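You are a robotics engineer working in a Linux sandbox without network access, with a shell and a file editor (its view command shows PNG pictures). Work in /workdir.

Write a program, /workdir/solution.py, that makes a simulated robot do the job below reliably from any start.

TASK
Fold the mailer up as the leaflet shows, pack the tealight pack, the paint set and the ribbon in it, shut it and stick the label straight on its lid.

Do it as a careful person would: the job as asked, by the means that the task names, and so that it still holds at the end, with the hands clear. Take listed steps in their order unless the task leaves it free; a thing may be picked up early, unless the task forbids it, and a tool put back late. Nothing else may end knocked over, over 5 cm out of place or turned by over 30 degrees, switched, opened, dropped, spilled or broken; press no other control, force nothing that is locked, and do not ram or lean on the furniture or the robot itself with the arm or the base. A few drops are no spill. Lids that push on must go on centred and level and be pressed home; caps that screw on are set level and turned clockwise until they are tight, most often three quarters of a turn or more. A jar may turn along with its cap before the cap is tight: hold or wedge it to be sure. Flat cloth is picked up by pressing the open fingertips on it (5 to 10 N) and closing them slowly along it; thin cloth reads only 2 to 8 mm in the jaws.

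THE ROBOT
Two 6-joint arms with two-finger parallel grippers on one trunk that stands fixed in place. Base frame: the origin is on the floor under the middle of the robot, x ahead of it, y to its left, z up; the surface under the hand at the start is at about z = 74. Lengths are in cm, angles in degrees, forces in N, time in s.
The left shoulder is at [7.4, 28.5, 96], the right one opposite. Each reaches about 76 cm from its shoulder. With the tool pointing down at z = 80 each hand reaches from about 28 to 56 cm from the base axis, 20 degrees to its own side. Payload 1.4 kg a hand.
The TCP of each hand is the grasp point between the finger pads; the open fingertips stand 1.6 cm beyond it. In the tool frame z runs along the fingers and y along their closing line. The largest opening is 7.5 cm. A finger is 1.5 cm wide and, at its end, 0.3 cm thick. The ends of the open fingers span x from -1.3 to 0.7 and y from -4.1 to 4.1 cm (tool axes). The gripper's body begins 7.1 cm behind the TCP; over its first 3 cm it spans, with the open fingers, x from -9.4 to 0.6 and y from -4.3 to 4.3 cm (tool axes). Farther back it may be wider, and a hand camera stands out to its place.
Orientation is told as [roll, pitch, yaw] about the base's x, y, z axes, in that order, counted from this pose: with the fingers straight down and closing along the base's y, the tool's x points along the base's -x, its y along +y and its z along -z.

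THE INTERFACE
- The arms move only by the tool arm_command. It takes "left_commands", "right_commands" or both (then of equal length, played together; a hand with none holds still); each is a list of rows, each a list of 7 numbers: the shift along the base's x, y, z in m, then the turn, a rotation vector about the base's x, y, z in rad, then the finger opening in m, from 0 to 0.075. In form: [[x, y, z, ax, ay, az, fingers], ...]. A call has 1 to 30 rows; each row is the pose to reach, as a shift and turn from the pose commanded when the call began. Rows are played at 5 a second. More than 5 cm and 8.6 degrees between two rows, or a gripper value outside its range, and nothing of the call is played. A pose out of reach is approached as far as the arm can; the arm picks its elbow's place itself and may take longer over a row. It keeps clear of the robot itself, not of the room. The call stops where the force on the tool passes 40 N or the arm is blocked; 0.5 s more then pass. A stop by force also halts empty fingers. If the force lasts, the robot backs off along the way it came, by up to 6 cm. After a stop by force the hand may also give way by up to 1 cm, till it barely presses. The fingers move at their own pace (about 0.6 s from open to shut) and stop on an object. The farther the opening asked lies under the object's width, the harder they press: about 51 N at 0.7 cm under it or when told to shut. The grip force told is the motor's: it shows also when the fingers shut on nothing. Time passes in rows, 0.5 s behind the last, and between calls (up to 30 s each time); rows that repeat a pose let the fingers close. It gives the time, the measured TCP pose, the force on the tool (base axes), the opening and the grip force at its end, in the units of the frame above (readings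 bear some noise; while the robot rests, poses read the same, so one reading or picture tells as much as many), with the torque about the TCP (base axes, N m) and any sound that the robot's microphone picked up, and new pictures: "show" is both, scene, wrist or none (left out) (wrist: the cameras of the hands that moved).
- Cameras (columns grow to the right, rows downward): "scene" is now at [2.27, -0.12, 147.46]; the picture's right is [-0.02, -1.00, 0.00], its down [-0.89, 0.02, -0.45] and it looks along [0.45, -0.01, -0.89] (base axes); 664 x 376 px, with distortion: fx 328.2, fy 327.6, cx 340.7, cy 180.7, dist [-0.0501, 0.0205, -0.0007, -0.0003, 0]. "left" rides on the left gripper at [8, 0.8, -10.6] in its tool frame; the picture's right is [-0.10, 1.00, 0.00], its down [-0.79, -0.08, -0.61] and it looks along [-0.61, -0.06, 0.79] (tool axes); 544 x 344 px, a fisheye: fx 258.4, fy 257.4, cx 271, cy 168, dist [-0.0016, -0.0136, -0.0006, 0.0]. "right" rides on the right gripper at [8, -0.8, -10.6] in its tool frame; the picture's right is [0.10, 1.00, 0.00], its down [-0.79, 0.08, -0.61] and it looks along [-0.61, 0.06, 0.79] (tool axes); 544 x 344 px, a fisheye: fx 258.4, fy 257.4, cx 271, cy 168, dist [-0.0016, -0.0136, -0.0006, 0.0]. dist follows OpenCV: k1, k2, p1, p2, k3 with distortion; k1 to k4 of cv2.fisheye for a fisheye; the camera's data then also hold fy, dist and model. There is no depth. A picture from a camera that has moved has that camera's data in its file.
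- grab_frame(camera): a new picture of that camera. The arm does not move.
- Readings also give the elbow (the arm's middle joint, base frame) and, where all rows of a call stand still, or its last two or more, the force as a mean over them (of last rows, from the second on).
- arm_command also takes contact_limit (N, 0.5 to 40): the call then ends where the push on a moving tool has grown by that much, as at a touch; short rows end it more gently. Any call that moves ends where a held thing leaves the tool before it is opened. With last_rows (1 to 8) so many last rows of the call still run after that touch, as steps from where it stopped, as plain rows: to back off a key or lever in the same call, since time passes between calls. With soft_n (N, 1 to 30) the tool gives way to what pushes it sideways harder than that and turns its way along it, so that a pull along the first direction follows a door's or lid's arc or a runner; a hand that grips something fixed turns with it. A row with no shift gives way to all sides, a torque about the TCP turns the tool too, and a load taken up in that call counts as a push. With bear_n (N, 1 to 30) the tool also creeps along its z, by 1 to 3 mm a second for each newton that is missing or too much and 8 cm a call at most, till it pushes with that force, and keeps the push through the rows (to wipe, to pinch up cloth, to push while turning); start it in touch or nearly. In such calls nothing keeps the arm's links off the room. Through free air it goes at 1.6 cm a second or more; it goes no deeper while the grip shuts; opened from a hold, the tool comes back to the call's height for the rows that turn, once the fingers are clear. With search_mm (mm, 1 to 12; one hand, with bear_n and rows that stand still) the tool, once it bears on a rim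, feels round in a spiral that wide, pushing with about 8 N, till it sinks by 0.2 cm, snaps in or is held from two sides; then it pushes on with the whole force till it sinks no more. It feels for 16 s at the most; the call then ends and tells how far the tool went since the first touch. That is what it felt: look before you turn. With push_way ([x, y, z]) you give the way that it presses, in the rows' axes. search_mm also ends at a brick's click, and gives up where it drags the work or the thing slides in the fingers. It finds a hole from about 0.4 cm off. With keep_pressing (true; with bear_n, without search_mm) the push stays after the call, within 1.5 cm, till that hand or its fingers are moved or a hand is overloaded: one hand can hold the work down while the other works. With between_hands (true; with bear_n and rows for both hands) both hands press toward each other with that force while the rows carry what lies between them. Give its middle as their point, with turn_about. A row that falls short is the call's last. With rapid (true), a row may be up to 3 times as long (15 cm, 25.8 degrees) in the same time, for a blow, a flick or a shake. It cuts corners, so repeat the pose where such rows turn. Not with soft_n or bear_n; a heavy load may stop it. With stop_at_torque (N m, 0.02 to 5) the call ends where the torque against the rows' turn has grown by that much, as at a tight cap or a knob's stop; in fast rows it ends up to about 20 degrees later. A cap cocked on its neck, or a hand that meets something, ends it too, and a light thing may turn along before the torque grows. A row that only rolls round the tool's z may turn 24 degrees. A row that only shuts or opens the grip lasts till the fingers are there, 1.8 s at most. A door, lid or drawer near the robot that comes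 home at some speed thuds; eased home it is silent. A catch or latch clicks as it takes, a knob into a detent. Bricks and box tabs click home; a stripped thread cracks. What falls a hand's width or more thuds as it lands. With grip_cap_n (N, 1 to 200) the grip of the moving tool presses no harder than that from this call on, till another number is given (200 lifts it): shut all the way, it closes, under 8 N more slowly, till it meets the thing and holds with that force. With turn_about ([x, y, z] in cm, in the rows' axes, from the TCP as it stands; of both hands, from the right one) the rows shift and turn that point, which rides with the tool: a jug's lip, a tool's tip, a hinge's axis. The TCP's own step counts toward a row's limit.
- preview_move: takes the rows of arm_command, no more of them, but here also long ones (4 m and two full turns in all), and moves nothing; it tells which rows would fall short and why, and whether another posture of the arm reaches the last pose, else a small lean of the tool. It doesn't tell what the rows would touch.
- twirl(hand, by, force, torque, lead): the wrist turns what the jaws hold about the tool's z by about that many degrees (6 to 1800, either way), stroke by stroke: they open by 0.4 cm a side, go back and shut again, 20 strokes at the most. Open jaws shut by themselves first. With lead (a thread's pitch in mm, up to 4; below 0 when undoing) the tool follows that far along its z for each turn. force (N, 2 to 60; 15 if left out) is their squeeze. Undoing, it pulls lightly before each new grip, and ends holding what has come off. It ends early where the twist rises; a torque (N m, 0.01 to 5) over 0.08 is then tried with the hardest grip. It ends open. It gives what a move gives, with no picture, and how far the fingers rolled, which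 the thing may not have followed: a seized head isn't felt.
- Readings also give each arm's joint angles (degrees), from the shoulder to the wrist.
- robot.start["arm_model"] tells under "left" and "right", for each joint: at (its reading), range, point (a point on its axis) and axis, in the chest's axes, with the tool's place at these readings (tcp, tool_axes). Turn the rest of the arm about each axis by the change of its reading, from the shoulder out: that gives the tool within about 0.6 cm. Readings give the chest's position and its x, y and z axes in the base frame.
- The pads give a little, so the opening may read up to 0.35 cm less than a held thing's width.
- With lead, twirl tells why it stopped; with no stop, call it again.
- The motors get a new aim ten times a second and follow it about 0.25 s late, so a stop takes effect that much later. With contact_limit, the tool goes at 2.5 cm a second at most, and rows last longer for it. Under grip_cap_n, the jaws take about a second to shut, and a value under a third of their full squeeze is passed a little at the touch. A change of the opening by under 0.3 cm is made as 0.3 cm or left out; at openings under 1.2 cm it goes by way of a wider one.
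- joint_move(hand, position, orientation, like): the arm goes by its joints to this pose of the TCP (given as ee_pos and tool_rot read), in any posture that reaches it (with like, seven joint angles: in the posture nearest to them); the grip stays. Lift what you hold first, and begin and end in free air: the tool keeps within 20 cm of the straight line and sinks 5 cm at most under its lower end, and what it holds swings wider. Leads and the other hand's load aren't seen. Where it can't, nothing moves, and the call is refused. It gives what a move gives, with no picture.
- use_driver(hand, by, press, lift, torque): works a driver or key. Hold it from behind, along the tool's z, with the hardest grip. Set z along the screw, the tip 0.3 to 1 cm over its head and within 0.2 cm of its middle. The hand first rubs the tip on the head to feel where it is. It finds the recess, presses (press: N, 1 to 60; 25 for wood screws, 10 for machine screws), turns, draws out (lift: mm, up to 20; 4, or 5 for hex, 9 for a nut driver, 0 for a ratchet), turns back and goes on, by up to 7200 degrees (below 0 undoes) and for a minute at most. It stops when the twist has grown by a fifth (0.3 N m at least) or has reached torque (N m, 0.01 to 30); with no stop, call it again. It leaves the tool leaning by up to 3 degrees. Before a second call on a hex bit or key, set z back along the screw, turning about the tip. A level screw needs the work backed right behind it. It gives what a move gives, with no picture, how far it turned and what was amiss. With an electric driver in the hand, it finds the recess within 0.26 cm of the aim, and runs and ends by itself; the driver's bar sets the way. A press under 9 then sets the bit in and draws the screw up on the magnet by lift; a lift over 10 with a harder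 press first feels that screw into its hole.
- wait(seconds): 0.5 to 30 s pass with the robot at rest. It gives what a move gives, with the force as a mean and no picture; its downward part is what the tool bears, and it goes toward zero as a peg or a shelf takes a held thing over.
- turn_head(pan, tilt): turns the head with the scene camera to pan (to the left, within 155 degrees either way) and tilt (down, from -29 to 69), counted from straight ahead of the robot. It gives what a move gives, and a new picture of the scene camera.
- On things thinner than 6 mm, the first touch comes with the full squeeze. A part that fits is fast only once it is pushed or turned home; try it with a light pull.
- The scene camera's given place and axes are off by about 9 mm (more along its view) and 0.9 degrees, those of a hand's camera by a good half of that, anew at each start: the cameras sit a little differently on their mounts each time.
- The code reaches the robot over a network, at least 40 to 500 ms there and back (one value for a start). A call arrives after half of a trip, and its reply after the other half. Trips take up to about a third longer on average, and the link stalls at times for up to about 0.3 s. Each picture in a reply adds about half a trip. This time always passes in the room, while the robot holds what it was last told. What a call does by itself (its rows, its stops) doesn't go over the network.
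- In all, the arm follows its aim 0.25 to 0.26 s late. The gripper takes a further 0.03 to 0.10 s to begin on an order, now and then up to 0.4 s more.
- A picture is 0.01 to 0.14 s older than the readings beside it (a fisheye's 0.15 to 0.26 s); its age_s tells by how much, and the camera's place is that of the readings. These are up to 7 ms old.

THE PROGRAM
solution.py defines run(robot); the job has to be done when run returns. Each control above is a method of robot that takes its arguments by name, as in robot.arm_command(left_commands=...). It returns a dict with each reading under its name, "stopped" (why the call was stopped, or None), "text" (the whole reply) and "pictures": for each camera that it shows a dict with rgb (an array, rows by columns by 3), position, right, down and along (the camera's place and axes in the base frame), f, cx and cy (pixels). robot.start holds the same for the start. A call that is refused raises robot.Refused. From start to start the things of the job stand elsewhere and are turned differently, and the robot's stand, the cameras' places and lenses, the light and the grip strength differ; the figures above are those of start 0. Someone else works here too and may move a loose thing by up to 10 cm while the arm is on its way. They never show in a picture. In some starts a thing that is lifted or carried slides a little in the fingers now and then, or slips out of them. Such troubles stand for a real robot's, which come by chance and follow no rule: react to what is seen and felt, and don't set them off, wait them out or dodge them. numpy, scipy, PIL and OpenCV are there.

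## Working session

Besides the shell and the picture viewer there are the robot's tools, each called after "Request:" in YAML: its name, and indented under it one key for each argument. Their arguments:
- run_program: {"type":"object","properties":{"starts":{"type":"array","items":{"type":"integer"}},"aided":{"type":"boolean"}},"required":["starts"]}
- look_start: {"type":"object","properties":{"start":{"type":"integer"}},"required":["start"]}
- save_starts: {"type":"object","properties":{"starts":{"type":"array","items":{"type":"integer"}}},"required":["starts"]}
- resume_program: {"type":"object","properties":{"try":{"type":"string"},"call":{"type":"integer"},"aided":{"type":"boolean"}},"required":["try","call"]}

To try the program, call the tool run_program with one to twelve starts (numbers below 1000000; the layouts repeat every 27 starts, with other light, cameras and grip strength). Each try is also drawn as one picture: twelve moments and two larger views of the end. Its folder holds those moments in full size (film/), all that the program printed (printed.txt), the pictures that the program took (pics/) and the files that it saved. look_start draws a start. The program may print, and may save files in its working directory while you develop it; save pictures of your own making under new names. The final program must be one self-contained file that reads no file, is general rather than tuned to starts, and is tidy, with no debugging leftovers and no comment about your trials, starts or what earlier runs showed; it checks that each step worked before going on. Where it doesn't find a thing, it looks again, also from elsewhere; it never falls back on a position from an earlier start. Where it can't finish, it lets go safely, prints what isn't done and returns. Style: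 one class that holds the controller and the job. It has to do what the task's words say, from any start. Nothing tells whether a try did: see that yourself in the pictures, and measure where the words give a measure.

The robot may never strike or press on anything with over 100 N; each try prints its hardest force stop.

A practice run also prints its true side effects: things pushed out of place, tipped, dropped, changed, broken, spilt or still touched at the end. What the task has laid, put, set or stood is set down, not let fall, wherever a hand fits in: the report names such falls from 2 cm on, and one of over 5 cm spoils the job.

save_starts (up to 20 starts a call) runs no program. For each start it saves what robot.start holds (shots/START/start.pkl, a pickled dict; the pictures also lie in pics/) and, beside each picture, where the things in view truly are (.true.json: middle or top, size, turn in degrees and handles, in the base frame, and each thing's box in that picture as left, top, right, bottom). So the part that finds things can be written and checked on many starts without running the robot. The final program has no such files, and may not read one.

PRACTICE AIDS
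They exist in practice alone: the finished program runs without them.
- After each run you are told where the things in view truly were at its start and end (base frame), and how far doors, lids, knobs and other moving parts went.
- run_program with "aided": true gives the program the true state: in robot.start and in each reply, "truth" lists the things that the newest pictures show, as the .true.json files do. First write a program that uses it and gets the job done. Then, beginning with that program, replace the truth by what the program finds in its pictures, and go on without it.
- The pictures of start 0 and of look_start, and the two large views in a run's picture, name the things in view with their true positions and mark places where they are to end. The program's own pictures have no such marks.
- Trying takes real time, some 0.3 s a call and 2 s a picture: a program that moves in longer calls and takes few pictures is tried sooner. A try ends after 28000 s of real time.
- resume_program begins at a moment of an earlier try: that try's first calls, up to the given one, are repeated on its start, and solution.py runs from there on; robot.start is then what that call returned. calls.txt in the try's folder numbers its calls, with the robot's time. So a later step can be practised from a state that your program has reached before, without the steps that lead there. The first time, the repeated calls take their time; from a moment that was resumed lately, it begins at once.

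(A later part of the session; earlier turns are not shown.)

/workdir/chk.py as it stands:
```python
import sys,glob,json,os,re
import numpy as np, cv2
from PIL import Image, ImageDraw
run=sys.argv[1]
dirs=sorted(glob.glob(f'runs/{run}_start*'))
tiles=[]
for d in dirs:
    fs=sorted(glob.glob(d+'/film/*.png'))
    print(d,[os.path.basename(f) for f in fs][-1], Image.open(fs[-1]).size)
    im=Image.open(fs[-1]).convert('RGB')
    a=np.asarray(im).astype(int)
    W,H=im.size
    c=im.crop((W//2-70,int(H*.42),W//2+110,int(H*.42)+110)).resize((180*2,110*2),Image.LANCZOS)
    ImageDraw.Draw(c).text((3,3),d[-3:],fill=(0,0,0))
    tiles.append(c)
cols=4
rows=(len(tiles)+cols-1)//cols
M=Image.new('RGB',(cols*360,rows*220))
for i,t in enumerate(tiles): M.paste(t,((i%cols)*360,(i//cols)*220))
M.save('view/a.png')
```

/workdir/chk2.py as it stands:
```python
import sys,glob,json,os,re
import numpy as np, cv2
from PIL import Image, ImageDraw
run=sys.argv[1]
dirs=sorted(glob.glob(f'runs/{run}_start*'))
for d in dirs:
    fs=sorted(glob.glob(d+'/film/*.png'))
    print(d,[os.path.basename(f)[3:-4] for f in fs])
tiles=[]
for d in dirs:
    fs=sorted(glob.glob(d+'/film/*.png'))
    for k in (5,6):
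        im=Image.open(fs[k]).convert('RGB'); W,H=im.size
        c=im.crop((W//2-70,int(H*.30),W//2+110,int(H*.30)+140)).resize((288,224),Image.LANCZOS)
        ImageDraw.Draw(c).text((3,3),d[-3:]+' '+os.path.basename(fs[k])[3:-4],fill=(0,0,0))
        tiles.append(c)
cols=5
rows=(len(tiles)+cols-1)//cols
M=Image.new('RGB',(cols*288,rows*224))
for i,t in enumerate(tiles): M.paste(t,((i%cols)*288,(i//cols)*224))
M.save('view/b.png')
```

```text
truly, at the start (base frame, cm): mailer middle [33.3, -5.3, 74.1], turned -104.0 degrees; tealight pack middle [56.0, -35.9, 75.9], turned 107.0 degrees; mailer inside top [33.7, -5.4, 74.3], turned -104.0 degrees; paint set middle [47.3, -38.0, 75.9], turned 100.0 degrees; ribbon middle [38.6, -40.1, 75.8], turned 104.0 degrees; label middle [39.5, 31.0, 81.5], turned -90.0 degrees; mailer left front ear middle [27.7, 8.4, 74.1], turned to -0.0 degrees (shut 90.0, open 0.0); mailer front wall middle [24.8, -3.3, 74.1], turned to 0.0 degrees (shut 90.0, open 0.0); mailer right inner wall middle [28.6, -24.7, 74.1], turned to 0.0 degrees (shut 90.0, open 0.0); mailer left outer wall middle [36.4, 7.3, 74.1], turned to -0.0 degrees (shut 90.0, open 0.0); mailer right wall top middle [29.4, -21.4, 74.1], turned to 0.0 degrees (shut 90.0, open 0.0); mailer left wall top middle [37.2, 10.7, 74.1], turned to 0.0 degrees (shut 90.0, open 0.0); mailer right outer wall middle [30.3, -18.0, 74.1], turned to -0.0 degrees (shut 90.0, open 0.0); mailer right back ear middle [38.9, -19.0, 74.1], turned to 0.0 degrees (shut 90.0, open 0.0); mailer left inner wall middle [38.0, 14.0, 74.1], turned to 0.0 degrees (shut 90.0, open 0.0); project board middle [47.3, -38.0, 74.4], turned 104.0 degrees
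truly, at the end (base frame, cm): mailer middle [38.8, -6.1, 74.1], turned -91.0 degrees; label middle [39.1, -6.1, 80.5], turned -92.0 degrees; label feeder middle [44.5, 31.0, 77.7], turned -90.0 degrees; project board middle [47.3, -38.0, 74.4], turned 104.0 degrees; mailer right wall top middle [38.6, -15.6, 80.5], turned to 89.3 degrees (shut 90.0, open 0.0); mailer right outer wall middle [38.6, -15.9, 77.3], turned to 89.6 degrees (shut 90.0, open 0.0); mailer right inner wall middle [38.7, -15.2, 77.4], turned to 90.0 degrees (shut 90.0, open 0.0); mailer right lid wing middle [38.8, -14.7, 77.9], turned to 92.7 degrees (shut 90.0, open 0.0); yellow t-shirt middle [56.7, -62.9, 77.4], its own corners (two of the hem, then the upper outer ends) [[66.4, -59.7, 74.3], [57.1, -59.4, 74.1], [49.8, -55.7, 74.4], [60.1, -72.5, 74.1]], the middle of its top edge [47.2, -67.0, 75.1], 23% lying open; mailer lid middle [38.8, -6.1, 80.2], turned to 91.3 degrees (shut 90.0, open 0.0); mailer front wall middle [33.1, -6.0, 77.3], turned to 89.3 degrees (shut 90.0, open 0.0); mailer left wall top middle [39.0, 3.5, 80.4], turned to 90.5 degrees (shut 90.0, open 0.0); mailer left outer wall middle [39.0, 3.8, 77.3], turned to 89.6 degrees (shut 90.0, open 0.0); mailer left inner wall middle [39.0, 3.1, 77.3], turned to 88.9 degrees (shut 90.0, open 0.0)
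truly, parts that move: mailer left front ear turns from 90 (shut) to 0 (open) degrees: -0 at the start, -0.8 to 171.1 on the way, 93.7 at the end; mailer front wall turns from 90 (shut) to 0 (open) degrees: 0 at the start, 0 to 118.3 on the way, 89.3 at the end; mailer right inner wall turns from 90 (shut) to 0 (open) degrees: 0 at the start, 0 to 111.2 on the way, 90 at the end; mailer left outer wall turns from 90 (shut) to 0 (open) degrees: -0 at the start, -0 to 90.4 on the way, 89.6 at the end; mailer right wall top turns from 90 (shut) to 0 (open) degrees: 0 at the start, 0 to 97.8 on the way, 89.3 at the end; mailer left wall top turns from 90 (shut) to 0 (open) degrees: 0 at the start, 0 to 97.9 on the way, 90.5 at the end; mailer right outer wall turns from 90 (shut) to 0 (open) degrees: -0 at the start, -0.1 to 90.4 on the way, 89.6 at the end; mailer right back ear turns from 90 (shut) to 0 (open) degrees: 0 at the start, -77.7 to 163.1 on the way, 89.5 at the end
The mailer is folded, packed, shut and labelled.

start 224: the program ran to its end; ended at 886 s after 861 calls; force stops 0; side effects: none; picture: runs/146_start224/film.png
truly, at the start (base frame, cm): mailer middle [32.1, -5.1, 74.1], turned -88.0 degrees; tealight pack middle [39.2, -41.3, 75.9], turned -61.0 degrees; mailer inside top [32.5, -5.1, 74.3], turned -88.0 degrees; paint set middle [47.3, -37.4, 75.9], turned -68.0 degrees; ribbon middle [55.4, -33.5, 75.8], turned -64.0 degrees; label middle [39.5, 36.0, 81.5], turned -90.0 degrees; mailer left front ear middle [23.0, 6.6, 74.1], turned to -0.0 degrees (shut 90.0, open 0.0); mailer right inner wall middle [32.9, -25.0, 74.1], turned to 0.0 degrees (shut 90.0, open 0.0); mailer left outer wall middle [31.7,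 7.9, 74.1], turned to -0.0 degrees (shut 90.0, open 0.0); mailer left wall top middle [31.5, 11.4, 74.1], turned to 0.0 degrees (shut 90.0, open 0.0); mailer right wall top middle [32.7, -21.5, 74.1], turned to 0.0 degrees (shut 90.0, open 0.0); mailer front wall middle [23.4, -5.4, 74.1], turned to 0.0 degrees (shut 90.0, open 0.0); mailer left inner wall middle [31.4, 14.8, 74.1], turned to 0.0 degrees (shut 90.0, open 0.0); mailer right outer wall middle [32.6, -18.1, 74.1], turned to -0.0 degrees (shut 90.0, open 0.0); mailer left back ear middle [40.4, 7.2, 74.1], turned to 0.0 degrees (shut 90.0, open 0.0); project board middle [47.3, -37.4, 74.4], turned -64.0 degrees
truly, at the end (base frame, cm): mailer middle [38.0, -5.4, 74.1], turned -91.0 degrees; label middle [38.1, -5.5, 80.4], turned -91.0 degrees; label feeder middle [44.5, 36.0, 77.7], turned -90.0 degrees; project board middle [47.3, -37.4, 74.4], turned -64.0 degrees; mailer right wall top middle [37.8, -15.0, 80.5], turned to 89.7 degrees (shut 90.0, open 0.0); mailer right outer wall middle [37.7, -15.3, 77.3], turned to 89.6 degrees (shut 90.0, open 0.0); mailer right inner wall middle [37.8, -14.6, 77.4], turned to 89.6 degrees (shut 90.0, open 0.0); mailer right lid wing middle [37.9, -14.0, 77.9], turned to 92.7 degrees (shut 90.0, open 0.0); yellow t-shirt middle [56.7, -57.9, 77.4], its own corners (two of the hem, then the upper outer ends) [[66.4, -54.7, 74.3], [57.1, -54.4, 74.1], [49.8, -50.7, 74.4], [60.1, -67.5, 74.1]], the middle of its top edge [47.2, -62.0, 75.1], 23% lying open; mailer lid middle [38.0, -5.5, 80.2], turned to 91.3 degrees (shut 90.0, open 0.0); mailer left wall top middle [38.2, 4.1, 80.4], turned to 90.5 degrees (shut 90.0, open 0.0); mailer front wall middle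 [32.3, -5.3, 77.3], turned to 89.3 degrees (shut 90.0, open 0.0); mailer left outer wall middle [38.2, 4.4, 77.3], turned to 89.6 degrees (shut 90.0, open 0.0); mailer left inner wall middle [38.2, 3.7, 77.3], turned to 88.8 degrees (shut 90.0, open 0.0)
truly, parts that move: mailer left front ear turns from 90 (shut) to 0 (open) degrees: -0 at the start, -0.8 to 170.1 on the way, 89.5 at the end; mailer right inner wall turns from 90 (shut) to 0 (open) degrees: 0 at the start, 0 to 104.7 on the way, 89.6 at the end; mailer left outer wall turns from 90 (shut) to 0 (open) degrees: -0 at the start, -0 to 90.4 on the way, 89.6 at the end; mailer left wall top turns from 90 (shut) to 0 (open) degrees: 0 at the start, 0 to 98.1 on the way, 90.5 at the end; mailer right wall top turns from 90 (shut) to 0 (open) degrees: 0 at the start, 0 to 97.7 on the way, 89.7 at the end; mailer front wall turns from 90 (shut) to 0 (open) degrees: 0 at the start, 0 to 115.4 on the way, 89.3 at the end; mailer left inner wall turns from 90 (shut) to 0 (open) degrees: 0 at the start, 0 to 110.6 on the way, 88.8 at the end; mailer right outer wall turns from 90 (shut) to 0 (open) degrees: -0 at the start, -0 to 90.4 on the way, 89.6 at the end
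The mailer is folded, packed, shut and labelled.

start 225: the program ran to its end; ended at 1065 s after 806 calls; force stops 0; side effects: none; picture: runs/146_start225/film.png
truly, at the start (base frame, cm): mailer middle [40.0, 1.7, 74.1], turned -66.0 degrees; tealight pack middle [63.8, -29.8, 75.9], turned 107.0 degrees; mailer inside top [40.3, 1.8, 74.3], turned -66.0 degrees; paint set middle [55.1, -32.1, 75.9], turned 100.0 degrees; ribbon middle [46.4, -34.3, 75.8], turned 104.0 degrees; label middle [49.5, 41.0, 81.5], turned -90.0 degrees; mailer left outer wall middle [34.7, 13.6, 74.1], turned to -0.0 degrees (shut 90.0, open 0.0); mailer left front ear middle [27.2, 9.2, 74.1], turned to -0.0 degrees (shut 90.0, open 0.0); mailer left wall top middle [33.3, 16.8, 74.1], turned to 0.0 degrees (shut 90.0, open 0.0); mailer left inner wall middle [31.9, 19.9, 74.1], turned to 0.0 degrees (shut 90.0, open 0.0); mailer left back ear middle [43.1, 16.1, 74.1], turned to 0.0 degrees (shut 90.0, open 0.0); mailer front wall middle [31.9, -1.9, 74.1], turned to 0.0 degrees (shut 90.0, open 0.0); mailer back wall middle [48.0, 5.2, 74.1], turned to -0.0 degrees (shut 90.0, open 0.0); mailer left lid wing middle [51.5, 18.8, 74.1], turned to 0.0 degrees (shut 90.0, open 0.0); mailer lid middle [55.9, 8.7, 74.1], turned to -0.0 degrees (shut 90.0, open 0.0); mailer right front ear middle [36.8, -12.8, 74.1], turned to -0.0 degrees (shut 90.0, open 0.0)
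truly, at the end (base frame, cm): ribbon middle [39.2, 0.0, 75.2], turned 111.0 degrees; label middle [39.7, 0.3, 81.3], turned -89.0 degrees; label feeder middle [54.5, 41.0, 77.7], turned -90.0 degrees; project board middle [55.1, -32.1, 74.4], turned 104.0 degrees; mailer left wall top middle [39.0, 9.7, 80.5], turned to 90.4 degrees (shut 90.0, open 0.0); mailer right wall top middle [39.1, -9.3, 80.5], turned to 89.9 degrees (shut 90.0, open 0.0); mailer left outer wall middle [39.0, 10.1, 77.3], turned to 89.6 degrees (shut 90.0, open 0.0); mailer right outer wall middle [39.1, -9.6, 77.3], turned to 89.6 degrees (shut 90.0, open 0.0); mailer right lid wing middle [38.8, -8.3, 78.9], turned to 94.1 degrees (shut 90.0, open 0.0); mailer left inner wall middle [39.1, 9.3, 77.3], turned to 89.0 degrees (shut 90.0, open 0.0); mailer right inner wall middle [39.1, -8.9, 77.4], turned to 89.5 degrees (shut 90.0, open 0.0); yellow t-shirt middle [66.7, -52.9, 77.4], its own corners (two of the hem, then the upper outer ends) [[76.4, -49.7, 74.3], [67.1, -49.4, 74.1], [59.8, -45.7, 74.4], [70.1, -62.5, 74.1]], the middle of its top edge [57.2, -57.0, 75.1], 23% lying open
truly, parts that move: mailer left outer wall turns from 90 (shut) to 0 (open) degrees: -0 at the start, -0 to 90.3 on the way, 89.6 at the end; mailer left front ear turns from 90 (shut) to 0 (open) degrees: -0 at the start, -1 to 170.1 on the way, 89.5 at the end; mailer left wall top turns from 90 (shut) to 0 (open) degrees: 0 at the start, 0 to 97.8 on the way, 90.4 at the end; mailer left inner wall turns from 90 (shut) to 0 (open) degrees: 0 at the start, 0 to 104.7 on the way, 89 at the end; mailer left back ear turns from 90 (shut) to 0 (open) degrees: 0 at the start, -40.2 to 167.2 on the way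, 89.5 at the end; mailer front wall turns from 90 (shut) to 0 (open) degrees: 0 at the start, 0 to 117.2 on the way, 89.5 at the end; mailer back wall turns from 90 (shut) to 0 (open) degrees: -0 at the start, -0.2 to 161.8 on the way, 91 at the end; mailer left lid wing turns from 90 (shut) to 0 (open) degrees: 0 at the start, 0 to 172 on the way, 93.9 at the end
The mailer is folded, packed, shut and labelled.

start 226: the program ran to its end; ended at 1000 s after 941 calls; force stops 0; side effects: none; picture: runs/146_start226/film.png
truly, at the start (base frame, cm): mailer middle [34.2, -3.4, 74.1], turned -89.0 degrees; tealight pack middle [47.0, -41.6, 75.9], turned 89.0 degrees; mailer inside top [34.6, -3.4, 74.3], turned -89.0 degrees; paint set middle [38.0, -40.9, 75.9], turned 82.0 degrees; ribbon middle [29.0, -40.2, 75.8], turned 86.0 degrees; label middle [39.3, 32.1, 81.5], turned -88.0 degrees; project board middle [38.0, -40.9, 74.4], turned 86.0 degrees; label feeder middle [44.3, 32.2, 77.7], turned -88.0 degrees; mailer right inner wall middle [34.7, -23.3, 74.1], turned to 0.0 degrees (shut 90.0, open 0.0); mailer right wall top middle [34.6, -19.9, 74.1], turned to 0.0 degrees (shut 90.0, open 0.0); mailer right outer wall middle [34.5, -16.4, 74.1], turned to -0.0 degrees (shut 90.0, open 0.0); mailer right front ear middle [25.8, -15.6, 74.1], turned to -0.0 degrees (shut 90.0, open 0.0); mailer left inner wall middle [33.7, 16.5, 74.1], turned to 0.0 degrees (shut 90.0, open 0.0); mailer right back ear middle [43.1, -15.2, 74.1], turned to 0.0 degrees (shut 90.0, open 0.0); mailer left wall top middle [33.8, 13.1, 74.1], turned to 0.0 degrees (shut 90.0, open 0.0); mailer left outer wall middle [33.9, 9.6, 74.1], turned to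 -0.0 degrees (shut 90.0, open 0.0)
truly, at the end (base frame, cm): mailer middle [39.7, -6.4, 74.1], turned -92.0 degrees; label middle [41.1, -6.1, 80.5], turned -96.0 degrees; project board middle [38.0, -40.9, 74.4], turned 86.0 degrees; label feeder middle [44.3, 32.2, 77.7], turned -88.0 degrees; mailer right wall top middle [39.3, -15.9, 80.5], turned to 89.8 degrees (shut 90.0, open 0.0); mailer right outer wall middle [39.2, -16.2, 77.3], turned to 89.6 degrees (shut 90.0, open 0.0); mailer right inner wall middle [39.3, -15.5, 77.4], turned to 89.6 degrees (shut 90.0, open 0.0); mailer right lid wing middle [39.4, -15.0, 77.9], turned to 92.7 degrees (shut 90.0, open 0.0); yellow t-shirt middle [56.7, -62.9, 77.4], its own corners (two of the hem, then the upper outer ends) [[66.4, -59.7, 74.3], [57.1, -59.4, 74.1], [49.8, -55.7, 74.4], [60.1, -72.5, 74.1]], the middle of its top edge [47.2, -67.0, 75.1], 23% lying open; mailer lid middle [39.7, -6.4, 80.2], turned to 91.4 degrees (shut 90.0, open 0.0); mailer front wall middle [34.0, -6.1, 77.3], turned to 89.4 degrees (shut 90.0, open 0.0); mailer left wall top middle [40.1, 3.1, 80.4], turned to 91.5 degrees (shut 90.0, open 0.0); mailer left outer wall middle [40.1, 3.5, 77.3], turned to 89.6 degrees (shut 90.0, open 0.0); mailer left inner wall middle [40.0, 2.8, 77.3], turned to 87.9 degrees (shut 90.0, open 0.0); mailer left lid wing middle [40.1, 2.2, 77.9], turned to 92.6 degrees (shut 90.0, open 0.0)
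truly, parts that move: mailer right inner wall turns from 90 (shut) to 0 (open) degrees: 0 at the start, 0 to 111 on the way, 89.6 at the end; mailer right wall top turns from 90 (shut) to 0 (open) degrees: 0 at the start, 0 to 98.2 on the way, 89.8 at the end; mailer right outer wall turns from 90 (shut) to 0 (open) degrees: -0 at the start, -0 to 90.4 on the way, 89.6 at the end; mailer right front ear turns from 90 (shut) to 0 (open) degrees: -0 at the start, -0 to 170.7 on the way, 89.5 at the end; mailer left inner wall turns from 90 (shut) to 0 (open) degrees: 0 at the start, 0 to 111.1 on the way, 87.9 at the end; mailer right back ear turns from 90 (shut) to 0 (open) degrees: 0 at the start, -77.7 to 163.1 on the way, 89.5 at the end; mailer left wall top turns from 90 (shut) to 0 (open) degrees: 0 at the start, 0 to 98.1 on the way, 91.5 at the end; mailer left outer wall turns from 90 (shut) to 0 (open) degrees: -0 at the start, -0 to 90.2 on the way, 89.6 at the end
The mailer is folded, packed, shut and labelled.

start 227: the program ran to its end; ended at 1181 s after 845 calls; force stops 1, the hardest at 40 N; side effects: none; picture: runs/146_start227/film.png
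truly, at the start (base frame, cm): mailer middle [38.8, 7.5, 74.1], turned -89.0 degrees; tealight pack middle [36.1, -25.5, 75.9], turned -112.0 degrees; mailer inside top [39.2, 7.5, 74.3], turned -89.0 degrees; paint set middle [44.3, -29.3, 75.9], turned -119.0 degrees; ribbon middle [52.5, -33.1, 75.8], turned -115.0 degrees; label middle [44.5, 46.0, 81.5], turned -90.0 degrees; mailer front wall middle [30.0, 7.3, 74.1], turned to 0.0 degrees (shut 90.0, open 0.0); mailer left front ear middle [29.8, 19.3, 74.1], turned to -0.0 degrees (shut 90.0, open 0.0); mailer right inner wall middle [39.2, -12.4, 74.1], turned to 0.0 degrees (shut 90.0, open 0.0); mailer right wall top middle [39.2, -9.0, 74.1], turned to 0.0 degrees (shut 90.0, open 0.0); mailer left outer wall middle [38.5, 20.5, 74.1], turned to -0.0 degrees (shut 90.0, open 0.0); project board middle [44.3, -29.3, 74.4], turned -115.0 degrees; mailer left wall top middle [38.4, 24.0, 74.1], turned to 0.0 degrees (shut 90.0, open 0.0); mailer right outer wall middle [39.1, -5.5, 74.1], turned to -0.0 degrees (shut 90.0, open 0.0); mailer right front ear middle [30.4, -4.7, 74.1], turned to -0.0 degrees (shut 90.0, open 0.0); mailer back wall middle [47.6, 7.7, 74.1], turned to -0.0 degrees (shut 90.0, open 0.0)
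truly, at the end (base frame, cm): label middle [39.6, -0.8, 80.4], turned -91.0 degrees; label feeder middle [49.5, 46.0, 77.7], turned -90.0 degrees; project board middle [44.3, -29.3, 74.4], turned -115.0 degrees; mailer right wall top middle [39.4, -10.4, 80.5], turned to 87.8 degrees (shut 90.0, open 0.0); yellow t-shirt middle [61.7, -47.9, 77.4], its own corners (two of the hem, then the upper outer ends) [[71.4, -44.7, 74.3], [62.1, -44.4, 74.1], [54.8, -40.7, 74.4], [65.1, -57.5, 74.1]], the middle of its top edge [52.2, -52.0, 75.1], 23% lying open; mailer right outer wall middle [39.4, -10.7, 77.3], turned to 89.6 degrees (shut 90.0, open 0.0); mailer right inner wall middle [39.4, -10.0, 77.4], turned to 91.6 degrees (shut 90.0, open 0.0); mailer left wall top middle [39.2, 8.7, 80.5], turned to 90.3 degrees (shut 90.0, open 0.0); mailer left outer wall middle [39.2, 9.0, 77.3], turned to 89.6 degrees (shut 90.0, open 0.0); mailer left inner wall middle [39.2, 8.3, 77.3], turned to 89.1 degrees (shut 90.0, open 0.0)
truly, parts that move: mailer front wall turns from 90 (shut) to 0 (open) degrees: 0 at the start, 0 to 116.1 on the way, 89.2 at the end; mailer left front ear turns from 90 (shut) to 0 (open) degrees: -0 at the start, -0.4 to 169.9 on the way, 89.5 at the end; mailer right inner wall turns from 90 (shut) to 0 (open) degrees: 0 at the start, 0 to 111.8 on the way, 91.6 at the end; mailer right wall top turns from 90 (shut) to 0 (open) degrees: 0 at the start, 0 to 91.4 on the way, 87.8 at the end; mailer left outer wall turns from 90 (shut) to 0 (open) degrees: -0 at the start, -0 to 90.4 on the way, 89.6 at the end; mailer left wall top turns from 90 (shut) to 0 (open) degrees: 0 at the start, 0 to 97.9 on the way, 90.3 at the end; mailer right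 outer wall turns from 90 (shut) to 0 (open) degrees: -0 at the start, -0 to 90.4 on the way, 89.6 at the end; mailer right front ear turns from 90 (shut) to 0 (open) degrees: -0 at the start, -0 to 169.4 on the way, 89.5 at the end
The mailer is folded, packed, shut and labelled.

start 228: the program ran to its end; ended at 897 s after 823 calls; force stops 0; side effects: none; picture: runs/146_start228/film.png
truly, at the start (base frame, cm): mailer middle [43.9, -8.2, 74.1], turned -98.0 degrees; tealight pack middle [45.7, -47.3, 75.9], turned -38.0 degrees; mailer inside top [44.3, -8.3, 74.3], turned -98.0 degrees; paint set middle [51.6, -40.5, 75.9], turned -45.0 degrees; ribbon middle [57.5, -33.7, 75.8], turned -41.0 degrees; label middle [49.5, 36.0, 81.5], turned -90.0 degrees; label feeder middle [54.5, 36.0, 77.7], turned -90.0 degrees; mailer left inner wall middle [46.7, 11.5, 74.1], turned to 0.0 degrees (shut 90.0, open 0.0); mailer left wall top middle [46.2, 8.1, 74.1], turned to 0.0 degrees (shut 90.0, open 0.0); mailer left front ear middle [37.0, 4.8, 74.1], turned to -0.0 degrees (shut 90.0, open 0.0); mailer right inner wall middle [41.2, -28.0, 74.1], turned to 0.0 degrees (shut 90.0, open 0.0); mailer left outer wall middle [45.7, 4.6, 74.1], turned to -0.0 degrees (shut 90.0, open 0.0); project board middle [51.6, -40.5, 74.4], turned -41.0 degrees; mailer right wall top middle [41.6, -24.6, 74.1], turned to 0.0 degrees (shut 90.0, open 0.0)
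truly, at the end (base frame, cm): label middle [37.3, -1.3, 80.4], turned -89.0 degrees; project board middle [51.6, -40.5, 74.4], turned -41.0 degrees; label feeder middle [54.5, 36.0, 77.7], turned -90.0 degrees; mailer right wall top middle [37.7, -10.7, 80.5], turned to 88.6 degrees (shut 90.0, open 0.0); mailer right outer wall middle [37.7, -11.1, 77.3], turned to 89.6 degrees (shut 90.0, open 0.0); mailer right inner wall middle [37.7, -10.4, 77.4], turned to 90.8 degrees (shut 90.0, open 0.0); mailer left wall top middle [37.3, 8.3, 80.5], turned to 90.1 degrees (shut 90.0, open 0.0); mailer right lid wing middle [37.7, -9.8, 77.9], turned to 91.9 degrees (shut 90.0, open 0.0); mailer left outer wall middle [37.3, 8.6, 77.3], turned to 89.6 degrees (shut 90.0, open 0.0); mailer left inner wall middle [37.3, 7.9, 77.4], turned to 89.2 degrees (shut 90.0, open 0.0); yellow t-shirt middle [66.7, -57.9, 77.4], its own corners (two of the hem, then the upper outer ends) [[76.4, -54.7, 74.3], [67.1, -54.4, 74.1], [59.8, -50.7, 74.4], [70.1, -67.4, 74.1]], the middle of its top edge [57.2, -62.0, 75.1], 23% lying open
truly, parts that move: mailer left inner wall turns from 90 (shut) to 0 (open) degrees: 0 at the start, 0 to 100.5 on the way, 89.2 at the end; mailer left wall top turns from 90 (shut) to 0 (open) degrees: 0 at the start, 0 to 97.9 on the way, 90.1 at the end; mailer left front ear turns from 90 (shut) to 0 (open) degrees: -0 at the start, -0.7 to 172 on the way, 89.5 at the end; mailer right inner wall turns from 90 (shut) to 0 (open) degrees: 0 at the start, 0 to 110.7 on the way, 90.8 at the end; mailer left outer wall turns from 90 (shut) to 0 (open) degrees: -0 at the start, -0 to 90.4 on the way, 89.6 at the end; mailer right wall top turns from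 90 (shut) to 0 (open) degrees: 0 at the start, 0 to 91 on the way, 88.6 at the end; mailer right front ear turns from 90 (shut) to 0 (open) degrees: -0 at the start, -0 to 170.3 on the way, 89.5 at the end; mailer right outer wall turns from 90 (shut) to 0 (open) degrees: -0 at the start, -0 to 90.4 on the way, 89.6 at the end
Trying to roll the left side wall over: the left wall's tabs didn't click home.
The mailer is folded, packed, shut and labelled.

start 229: the program ran to its end; ended at 1057 s after 834 calls; force stops 0; side effects: none; picture: runs/146_start229/film.png
truly, at the start (base frame, cm): mailer middle [46.1, -4.3, 74.1], turned -62.0 degrees; tealight pack middle [59.0, -33.1, 75.9], turned -121.0 degrees; mailer inside top [46.4, -4.1, 74.3], turned -62.0 degrees; paint set middle [66.4, -38.2, 75.9], turned -128.0 degrees; ribbon middle [73.8, -43.3, 75.8], turned -125.0 degrees; label middle [54.5, 36.0, 81.5], turned -90.0 degrees; mailer left front ear middle [32.8, 2.2, 74.1], turned to -0.0 degrees (shut 90.0, open 0.0); mailer left wall top middle [38.3, 10.2, 74.1], turned to 0.0 degrees (shut 90.0, open 0.0); mailer left outer wall middle [39.9, 7.2, 74.1], turned to -0.0 degrees (shut 90.0, open 0.0); mailer left inner wall middle [36.6, 13.3, 74.1], turned to 0.0 degrees (shut 90.0, open 0.0); mailer front wall middle [38.3, -8.4, 74.1], turned to 0.0 degrees (shut 90.0, open 0.0); mailer left back ear middle [48.0, 10.4, 74.1], turned to 0.0 degrees (shut 90.0, open 0.0); mailer back wall middle [53.8, -0.1, 74.1], turned to -0.0 degrees (shut 90.0, open 0.0); mailer right front ear middle [44.1, -19.0, 74.1], turned to -0.0 degrees (shut 90.0, open 0.0); mailer right outer wall middle [52.2, -15.7, 74.1], turned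 to -0.0 degrees (shut 90.0, open 0.0); mailer left lid wing middle [56.3, 13.7, 74.1], turned to 0.0 degrees (shut 90.0, open 0.0)
truly, at the end (base frame, cm): label middle [40.8, -1.1, 80.4], turned -90.0 degrees; label feeder middle [59.5, 36.0, 77.7], turned -90.0 degrees; mailer right wall top middle [40.9, -10.7, 80.5], turned to 88.9 degrees (shut 90.0, open 0.0); mailer right outer wall middle [40.9, -11.1, 77.3], turned to 89.6 degrees (shut 90.0, open 0.0); mailer left wall top middle [41.0, 8.3, 80.4], turned to 90.8 degrees (shut 90.0, open 0.0); mailer right inner wall middle [40.9, -10.3, 77.4], turned to 90.5 degrees (shut 90.0, open 0.0); mailer left outer wall middle [41.0, 8.6, 77.3], turned to 89.6 degrees (shut 90.0, open 0.0); mailer left inner wall middle [41.0, 7.9, 77.3], turned to 88.6 degrees (shut 90.0, open 0.0); project board middle [66.4, -38.2, 74.4], turned -124.0 degrees
truly, parts that move: mailer left front ear turns from 90 (shut) to 0 (open) degrees: -0 at the start, -0.6 to 169.2 on the way, 89.5 at the end; mailer left wall top turns from 90 (shut) to 0 (open) degrees: 0 at the start, 0 to 98.8 on the way, 90.8 at the end; mailer left outer wall turns from 90 (shut) to 0 (open) degrees: -0 at the start, -0 to 90.4 on the way, 89.6 at the end; mailer left inner wall turns from 90 (shut) to 0 (open) degrees: 0 at the start, 0 to 110.1 on the way, 88.6 at the end; mailer front wall turns from 90 (shut) to 0 (open) degrees: 0 at the start, 0 to 117.4 on the way, 89.2 at the end; mailer left back ear turns from 90 (shut) to 0 (open) degrees: 0 at the start, -38.9 to 171.7 on the way, 89.5 at the end; mailer back wall turns from 90 (shut) to 0 (open) degrees: -0 at the start, -0.2 to 161.6 on the way, 91.2 at the end; mailer right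 front ear turns from 90 (shut) to 0 (open) degrees: -0 at the start, -0 to 170.9 on the way, 89.5 at the end
The mailer is folded, packed, shut and labelled.

start 230: the program ran to its end; ended at 1082 s after 842 calls; force stops 0; side effects: none; picture: runs/146_start230/film.png
truly, at the start (base frame, cm): mailer middle [32.1, 11.3, 74.1], turned -100.0 degrees; tealight pack middle [30.1, -22.8, 75.9], turned -103.0 degrees; mailer inside top [32.5, 11.2, 74.3], turned -100.0 degrees; paint set middle [38.7, -25.3, 75.9], turned -110.0 degrees; ribbon middle [47.4, -27.7, 75.8], turned -106.0 degrees; label middle [39.5, 46.0, 81.5], turned -90.0 degrees; mailer front wall middle [23.5, 12.7, 74.1], turned to 0.0 degrees (shut 90.0, open 0.0); mailer back wall middle [40.8, 9.8, 74.1], turned to -0.0 degrees (shut 90.0, open 0.0); mailer right inner wall middle [28.8, -8.4, 74.1], turned to 0.0 degrees (shut 90.0, open 0.0); mailer right wall top middle [29.4, -5.0, 74.1], turned to 0.0 degrees (shut 90.0, open 0.0); mailer left outer wall middle [34.3, 24.1, 74.1], turned to -0.0 degrees (shut 90.0, open 0.0); mailer left front ear middle [25.6, 24.6, 74.1], turned to -0.0 degrees (shut 90.0, open 0.0); mailer right outer wall middle [30.0, -1.5, 74.1], turned to -0.0 degrees (shut 90.0, open 0.0); mailer right front ear middle [21.6, 0.9, 74.1], turned to -0.0 degrees (shut 90.0, open 0.0); mailer left back ear middle [42.7, 21.7, 74.1], turned to 0.0 degrees (shut 90.0, open 0.0); mailer right back ear middle [38.7, -2.0, 74.1], turned to 0.0 degrees (shut 90.0, open 0.0)
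truly, at the end (base frame, cm): mailer middle [38.8, -0.6, 74.1], turned -89.0 degrees; mailer inside top [39.2, -0.6, 74.3], turned -89.0 degrees; label middle [38.0, -0.8, 80.4], turned -89.0 degrees; label feeder middle [44.5, 46.0, 77.7], turned -90.0 degrees; project board middle [38.7, -25.2, 74.4], turned -106.0 degrees; yellow t-shirt middle [56.7, -47.9, 77.4], its own corners (two of the hem, then the upper outer ends) [[66.4, -44.7, 74.3], [57.1, -44.4, 74.1], [49.8, -40.7, 74.4], [60.1, -57.5, 74.1]], the middle of its top edge [47.2, -52.0, 75.1], 23% lying open; mailer right wall top middle [39.0, -10.2, 80.4], turned to 90.6 degrees (shut 90.0, open 0.0); mailer right outer wall middle [39.0, -10.5, 77.3], turned to 89.6 degrees (shut 90.0, open 0.0); mailer left wall top middle [38.5, 8.9, 80.4], turned to 90.7 degrees (shut 90.0, open 0.0); mailer right inner wall middle [39.0, -9.8, 77.3], turned to 88.7 degrees (shut 90.0, open 0.0); mailer left outer wall middle [38.5, 9.2, 77.3], turned to 89.6 degrees (shut 90.0, open 0.0); mailer left inner wall middle [38.6, 8.5, 77.3], turned to 88.6 degrees (shut 90.0, open 0.0)
truly, parts that move: mailer front wall turns from 90 (shut) to 0 (open) degrees: 0 at the start, 0 to 115.9 on the way, 89.2 at the end; mailer back wall turns from 90 (shut) to 0 (open) degrees: -0 at the start, -0.3 to 161.8 on the way, 91.2 at the end; mailer right inner wall turns from 90 (shut) to 0 (open) degrees: 0 at the start, 0 to 105 on the way, 88.7 at the end; mailer right wall top turns from 90 (shut) to 0 (open) degrees: 0 at the start, 0 to 97.8 on the way, 90.6 at the end; mailer left outer wall turns from 90 (shut) to 0 (open) degrees: -0 at the start, -0 to 90.4 on the way, 89.6 at the end; mailer left front ear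 turns from 90 (shut) to 0 (open) degrees: -0 at the start, -0.5 to 170.9 on the way, 89.5 at the end; mailer right outer wall turns from 90 (shut) to 0 (open) degrees: -0 at the start, -0 to 90.3 on the way, 89.6 at the end; mailer right front ear turns from 90 (shut) to 0 (open) degrees: -0 at the start, -0 to 170.6 on the way, 89.5 at the end
The mailer is folded, packed, shut and labelled.

start 235: the program ran to its end; ended at 934 s after 921 calls; force stops 0; side effects: none; picture: runs/146_start235/film.png
truly, at the start (base frame, cm): mailer middle [32.4, -11.7, 74.1], turned -71.0 degrees; tealight pack middle [30.7, -48.8, 75.9], turned -56.0 degrees; mailer inside top [32.8, -11.6, 74.3], turned -71.0 degrees; paint set middle [38.4, -44.1, 75.9], turned -63.0 degrees; ribbon middle [46.1, -39.4, 75.8], turned -59.0 degrees; label middle [39.2, 31.0, 81.5], turned -88.0 degrees; mailer left outer wall middle [28.1, 0.5, 74.1], turned to -0.0 degrees (shut 90.0, open 0.0); mailer right front ear middle [28.2, -25.9, 74.1], turned to -0.0 degrees (shut 90.0, open 0.0); mailer left wall top middle [26.9, 3.8, 74.1], turned to 0.0 degrees (shut 90.0, open 0.0); mailer left front ear middle [20.2, -3.3, 74.1], turned to -0.0 degrees (shut 90.0, open 0.0); mailer left inner wall middle [25.8, 7.0, 74.1], turned to 0.0 degrees (shut 90.0, open 0.0); mailer right wall top middle [37.9, -27.3, 74.1], turned to 0.0 degrees (shut 90.0, open 0.0); mailer right outer wall middle [36.7, -24.0, 74.1], turned to -0.0 degrees (shut 90.0, open 0.0); mailer right inner wall middle [39.0, -30.5, 74.1], turned to 0.0 degrees (shut 90.0, open 0.0); mailer left back ear middle [36.6, 2.4, 74.1], turned to 0.0 degrees (shut 90.0, open 0.0); mailer front wall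 middle [24.1, -14.7, 74.1], turned to 0.0 degrees (shut 90.0, open 0.0)
truly, at the end (base frame, cm): mailer middle [38.3, -5.6, 74.1], turned -91.0 degrees; label middle [38.4, -5.0, 80.4], turned -94.0 degrees; project board middle [38.4, -44.1, 74.4], turned -59.0 degrees; label feeder middle [44.2, 31.2, 77.7], turned -88.0 degrees; mailer right wall top middle [38.2, -15.1, 80.5], turned to 89.1 degrees (shut 90.0, open 0.0); mailer right outer wall middle [38.2, -15.4, 77.3], turned to 89.6 degrees (shut 90.0, open 0.0); mailer right inner wall middle [38.2, -14.7, 77.4], turned to 90.3 degrees (shut 90.0, open 0.0); mailer right lid wing middle [38.3, -14.2, 77.9], turned to 92.8 degrees (shut 90.0, open 0.0); yellow t-shirt middle [56.7, -62.9, 77.4], its own corners (two of the hem, then the upper outer ends) [[66.4, -59.7, 74.3], [57.1, -59.4, 74.1], [49.8, -55.7, 74.4], [60.1, -72.5, 74.1]], the middle of its top edge [47.2, -67.0, 75.1], 23% lying open; mailer lid middle [38.3, -5.6, 80.2], turned to 91.3 degrees (shut 90.0, open 0.0); mailer front wall middle [32.6, -5.5, 77.3], turned to 89.3 degrees (shut 90.0, open 0.0); mailer left wall top middle [38.4, 4.0, 80.5], turned to 90.2 degrees (shut 90.0, open 0.0); mailer left outer wall middle [38.4, 4.3, 77.3], turned to 89.6 degrees (shut 90.0, open 0.0); mailer left inner wall middle [38.4, 3.6, 77.4], turned to 89.2 degrees (shut 90.0, open 0.0)
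truly, parts that move: mailer left outer wall turns from 90 (shut) to 0 (open) degrees: -0 at the start, -0 to 90.4 on the way, 89.6 at the end; mailer right front ear turns from 90 (shut) to 0 (open) degrees: -0 at the start, -0 to 169.9 on the way, 89.5 at the end; mailer left wall top turns from 90 (shut) to 0 (open) degrees: 0 at the start, -0.2 to 97.9 on the way, 90.2 at the end; mailer left front ear turns from 90 (shut) to 0 (open) degrees: -0 at the start, -0.4 to 168 on the way, 89.5 at the end; mailer left inner wall turns from 90 (shut) to 0 (open) degrees: 0 at the start, 0 to 109.4 on the way, 89.2 at the end; mailer right wall top turns from 90 (shut) to 0 (open) degrees: 0 at the start, 0 to 97.6 on the way, 89.1 at the end; mailer right outer wall turns from 90 (shut) to 0 (open) degrees: -0 at the start, -0 to 90.4 on the way, 89.6 at the end; mailer right inner wall turns from 90 (shut) to 0 (open) degrees: 0 at the start, 0 to 110.9 on the way, 90.3 at the end
The mailer is folded, packed, shut and labelled.
```

```bash
cd /workdir; python chk.py 146 >/dev/null; python chk2.py 146 > /dev/null; ls runs/146_start225 runs/146_start225/film; tail -5 runs/146_start225/calls.txt | cut -c1-200
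```

```text
runs/146_start225:
calls.txt
film
film.png
pics
printed.txt
solution.py

runs/146_start225/film:
00_0s.png
01_352s.png
02_489s.png
03_632s.png
04_675s.png
05_720s.png
06_769s.png
07_870s.png
08_918s.png
09_975s.png
10_985s.png
11_1065s.png
802 1061.0 s arm_command
803 1061.4 s preview_move
804 1064.0 s arm_command
805 1064.4 s grab_frame
806 1065.0 s grab_frame
```

View /workdir/view/a.png

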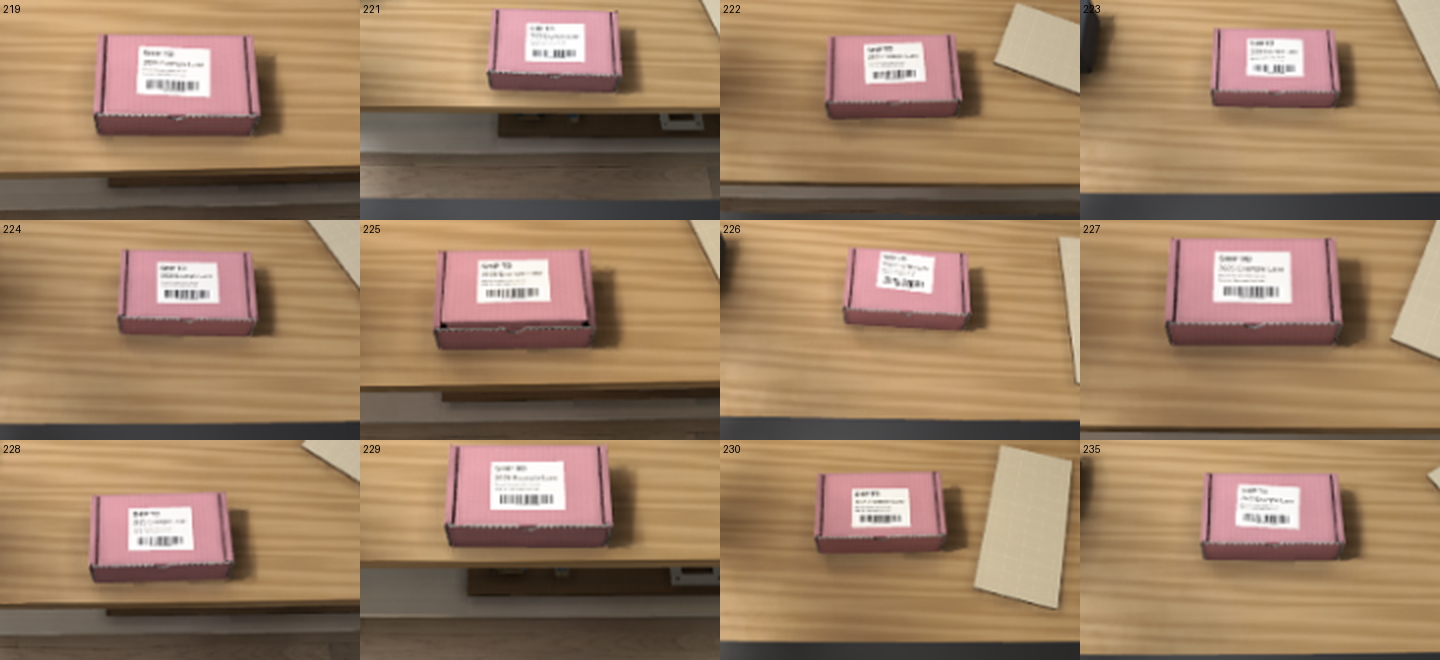

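View /workdir/view/b.png

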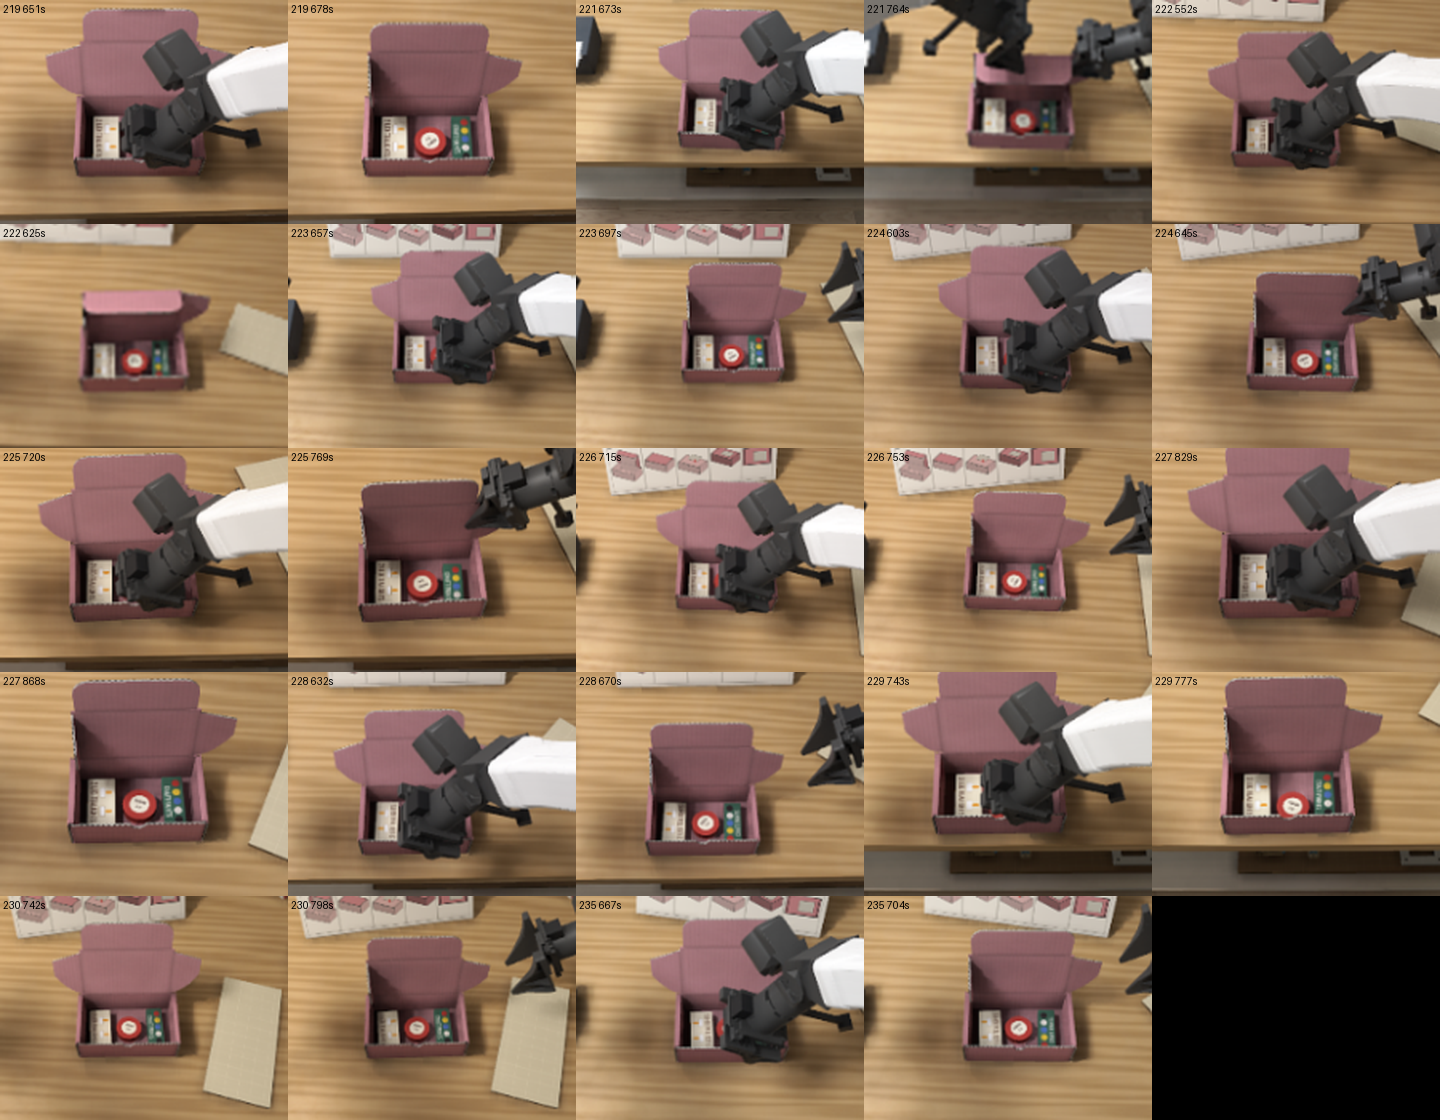

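```bash
cd /workdir; ls runs/146_start225/pics | grep png | awk -F_ '$1>=690' | tr '\n' ' '; echo; ls runs/146_start223/pics | grep png | awk -F_ '$1>=400 && $1<=620' | tr '\n' ' '; cat crop.py
```

```text
703_scene.png 704_scene.png 707_scene.png 708_left.png 711_scene.png 742_scene.png 743_left.png 746_scene.png 747_scene.png 750_scene.png 753_left.png 756_left.png 792_scene.png 793_scene.png 796_scene.png 825_scene.png 836_scene.png 837_scene.png 
400_scene.png 417_scene.png 426_scene.png 427_scene.png 430_scene.png 435_scene.png 448_scene.png 457_scene.png 458_scene.png 461_scene.png 464_right.png 469_right.png 480_scene.png 507_scene.png 508_scene.png 509_scene.png 510_scene.png 513_scene.png 514_scene.png 515_scene.png 516_scene.png 519_scene.png 522_right.png 531_right.png 542_scene.png 571_scene.png 572_scene.png 573_scene.png 574_scene.png 577_scene.png 578_scene.png 579_scene.png 580_scene.png 583_scene.png 586_right.png 591_right.png 602_scene.png import sys,glob
from PIL import Image, ImageDraw
# crop.py RUNDIR x0,y0,x1,y1 scale cols names...
d='runs/'+sys.argv[1]; box=tuple(map(int,sys.argv[2].split(','))); sc=float(sys.argv[3]); cols=int(sys.argv[4]); T=[]
for n in sys.argv[5:]:
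    f=(glob.glob(f'{d}/film/{n[1:]}_*.png') if n[0]=='f' else glob.glob(f'{d}/pics/{n}_*.png'))[0]
    im=Image.open(f).convert('RGB')
    if 'left' not in f and 'right' not in f: im=im.crop(box)
    im=im.resize((int((box[2]-box[0])*sc),int((box[3]-box[1])*sc)),Image.LANCZOS)
    ImageDraw.Draw(im).text((3,3),f.split('/')[-1],fill=(0,0,255)); T.append(im)
w,h=T[0].size; M=Image.new('RGB',(w*cols,h*((len(T)+cols-1)//cols)))
for i,t in enumerate(T): M.paste(t,(i%cols*w,i//cols*h))
M.save('view/a.png')
```

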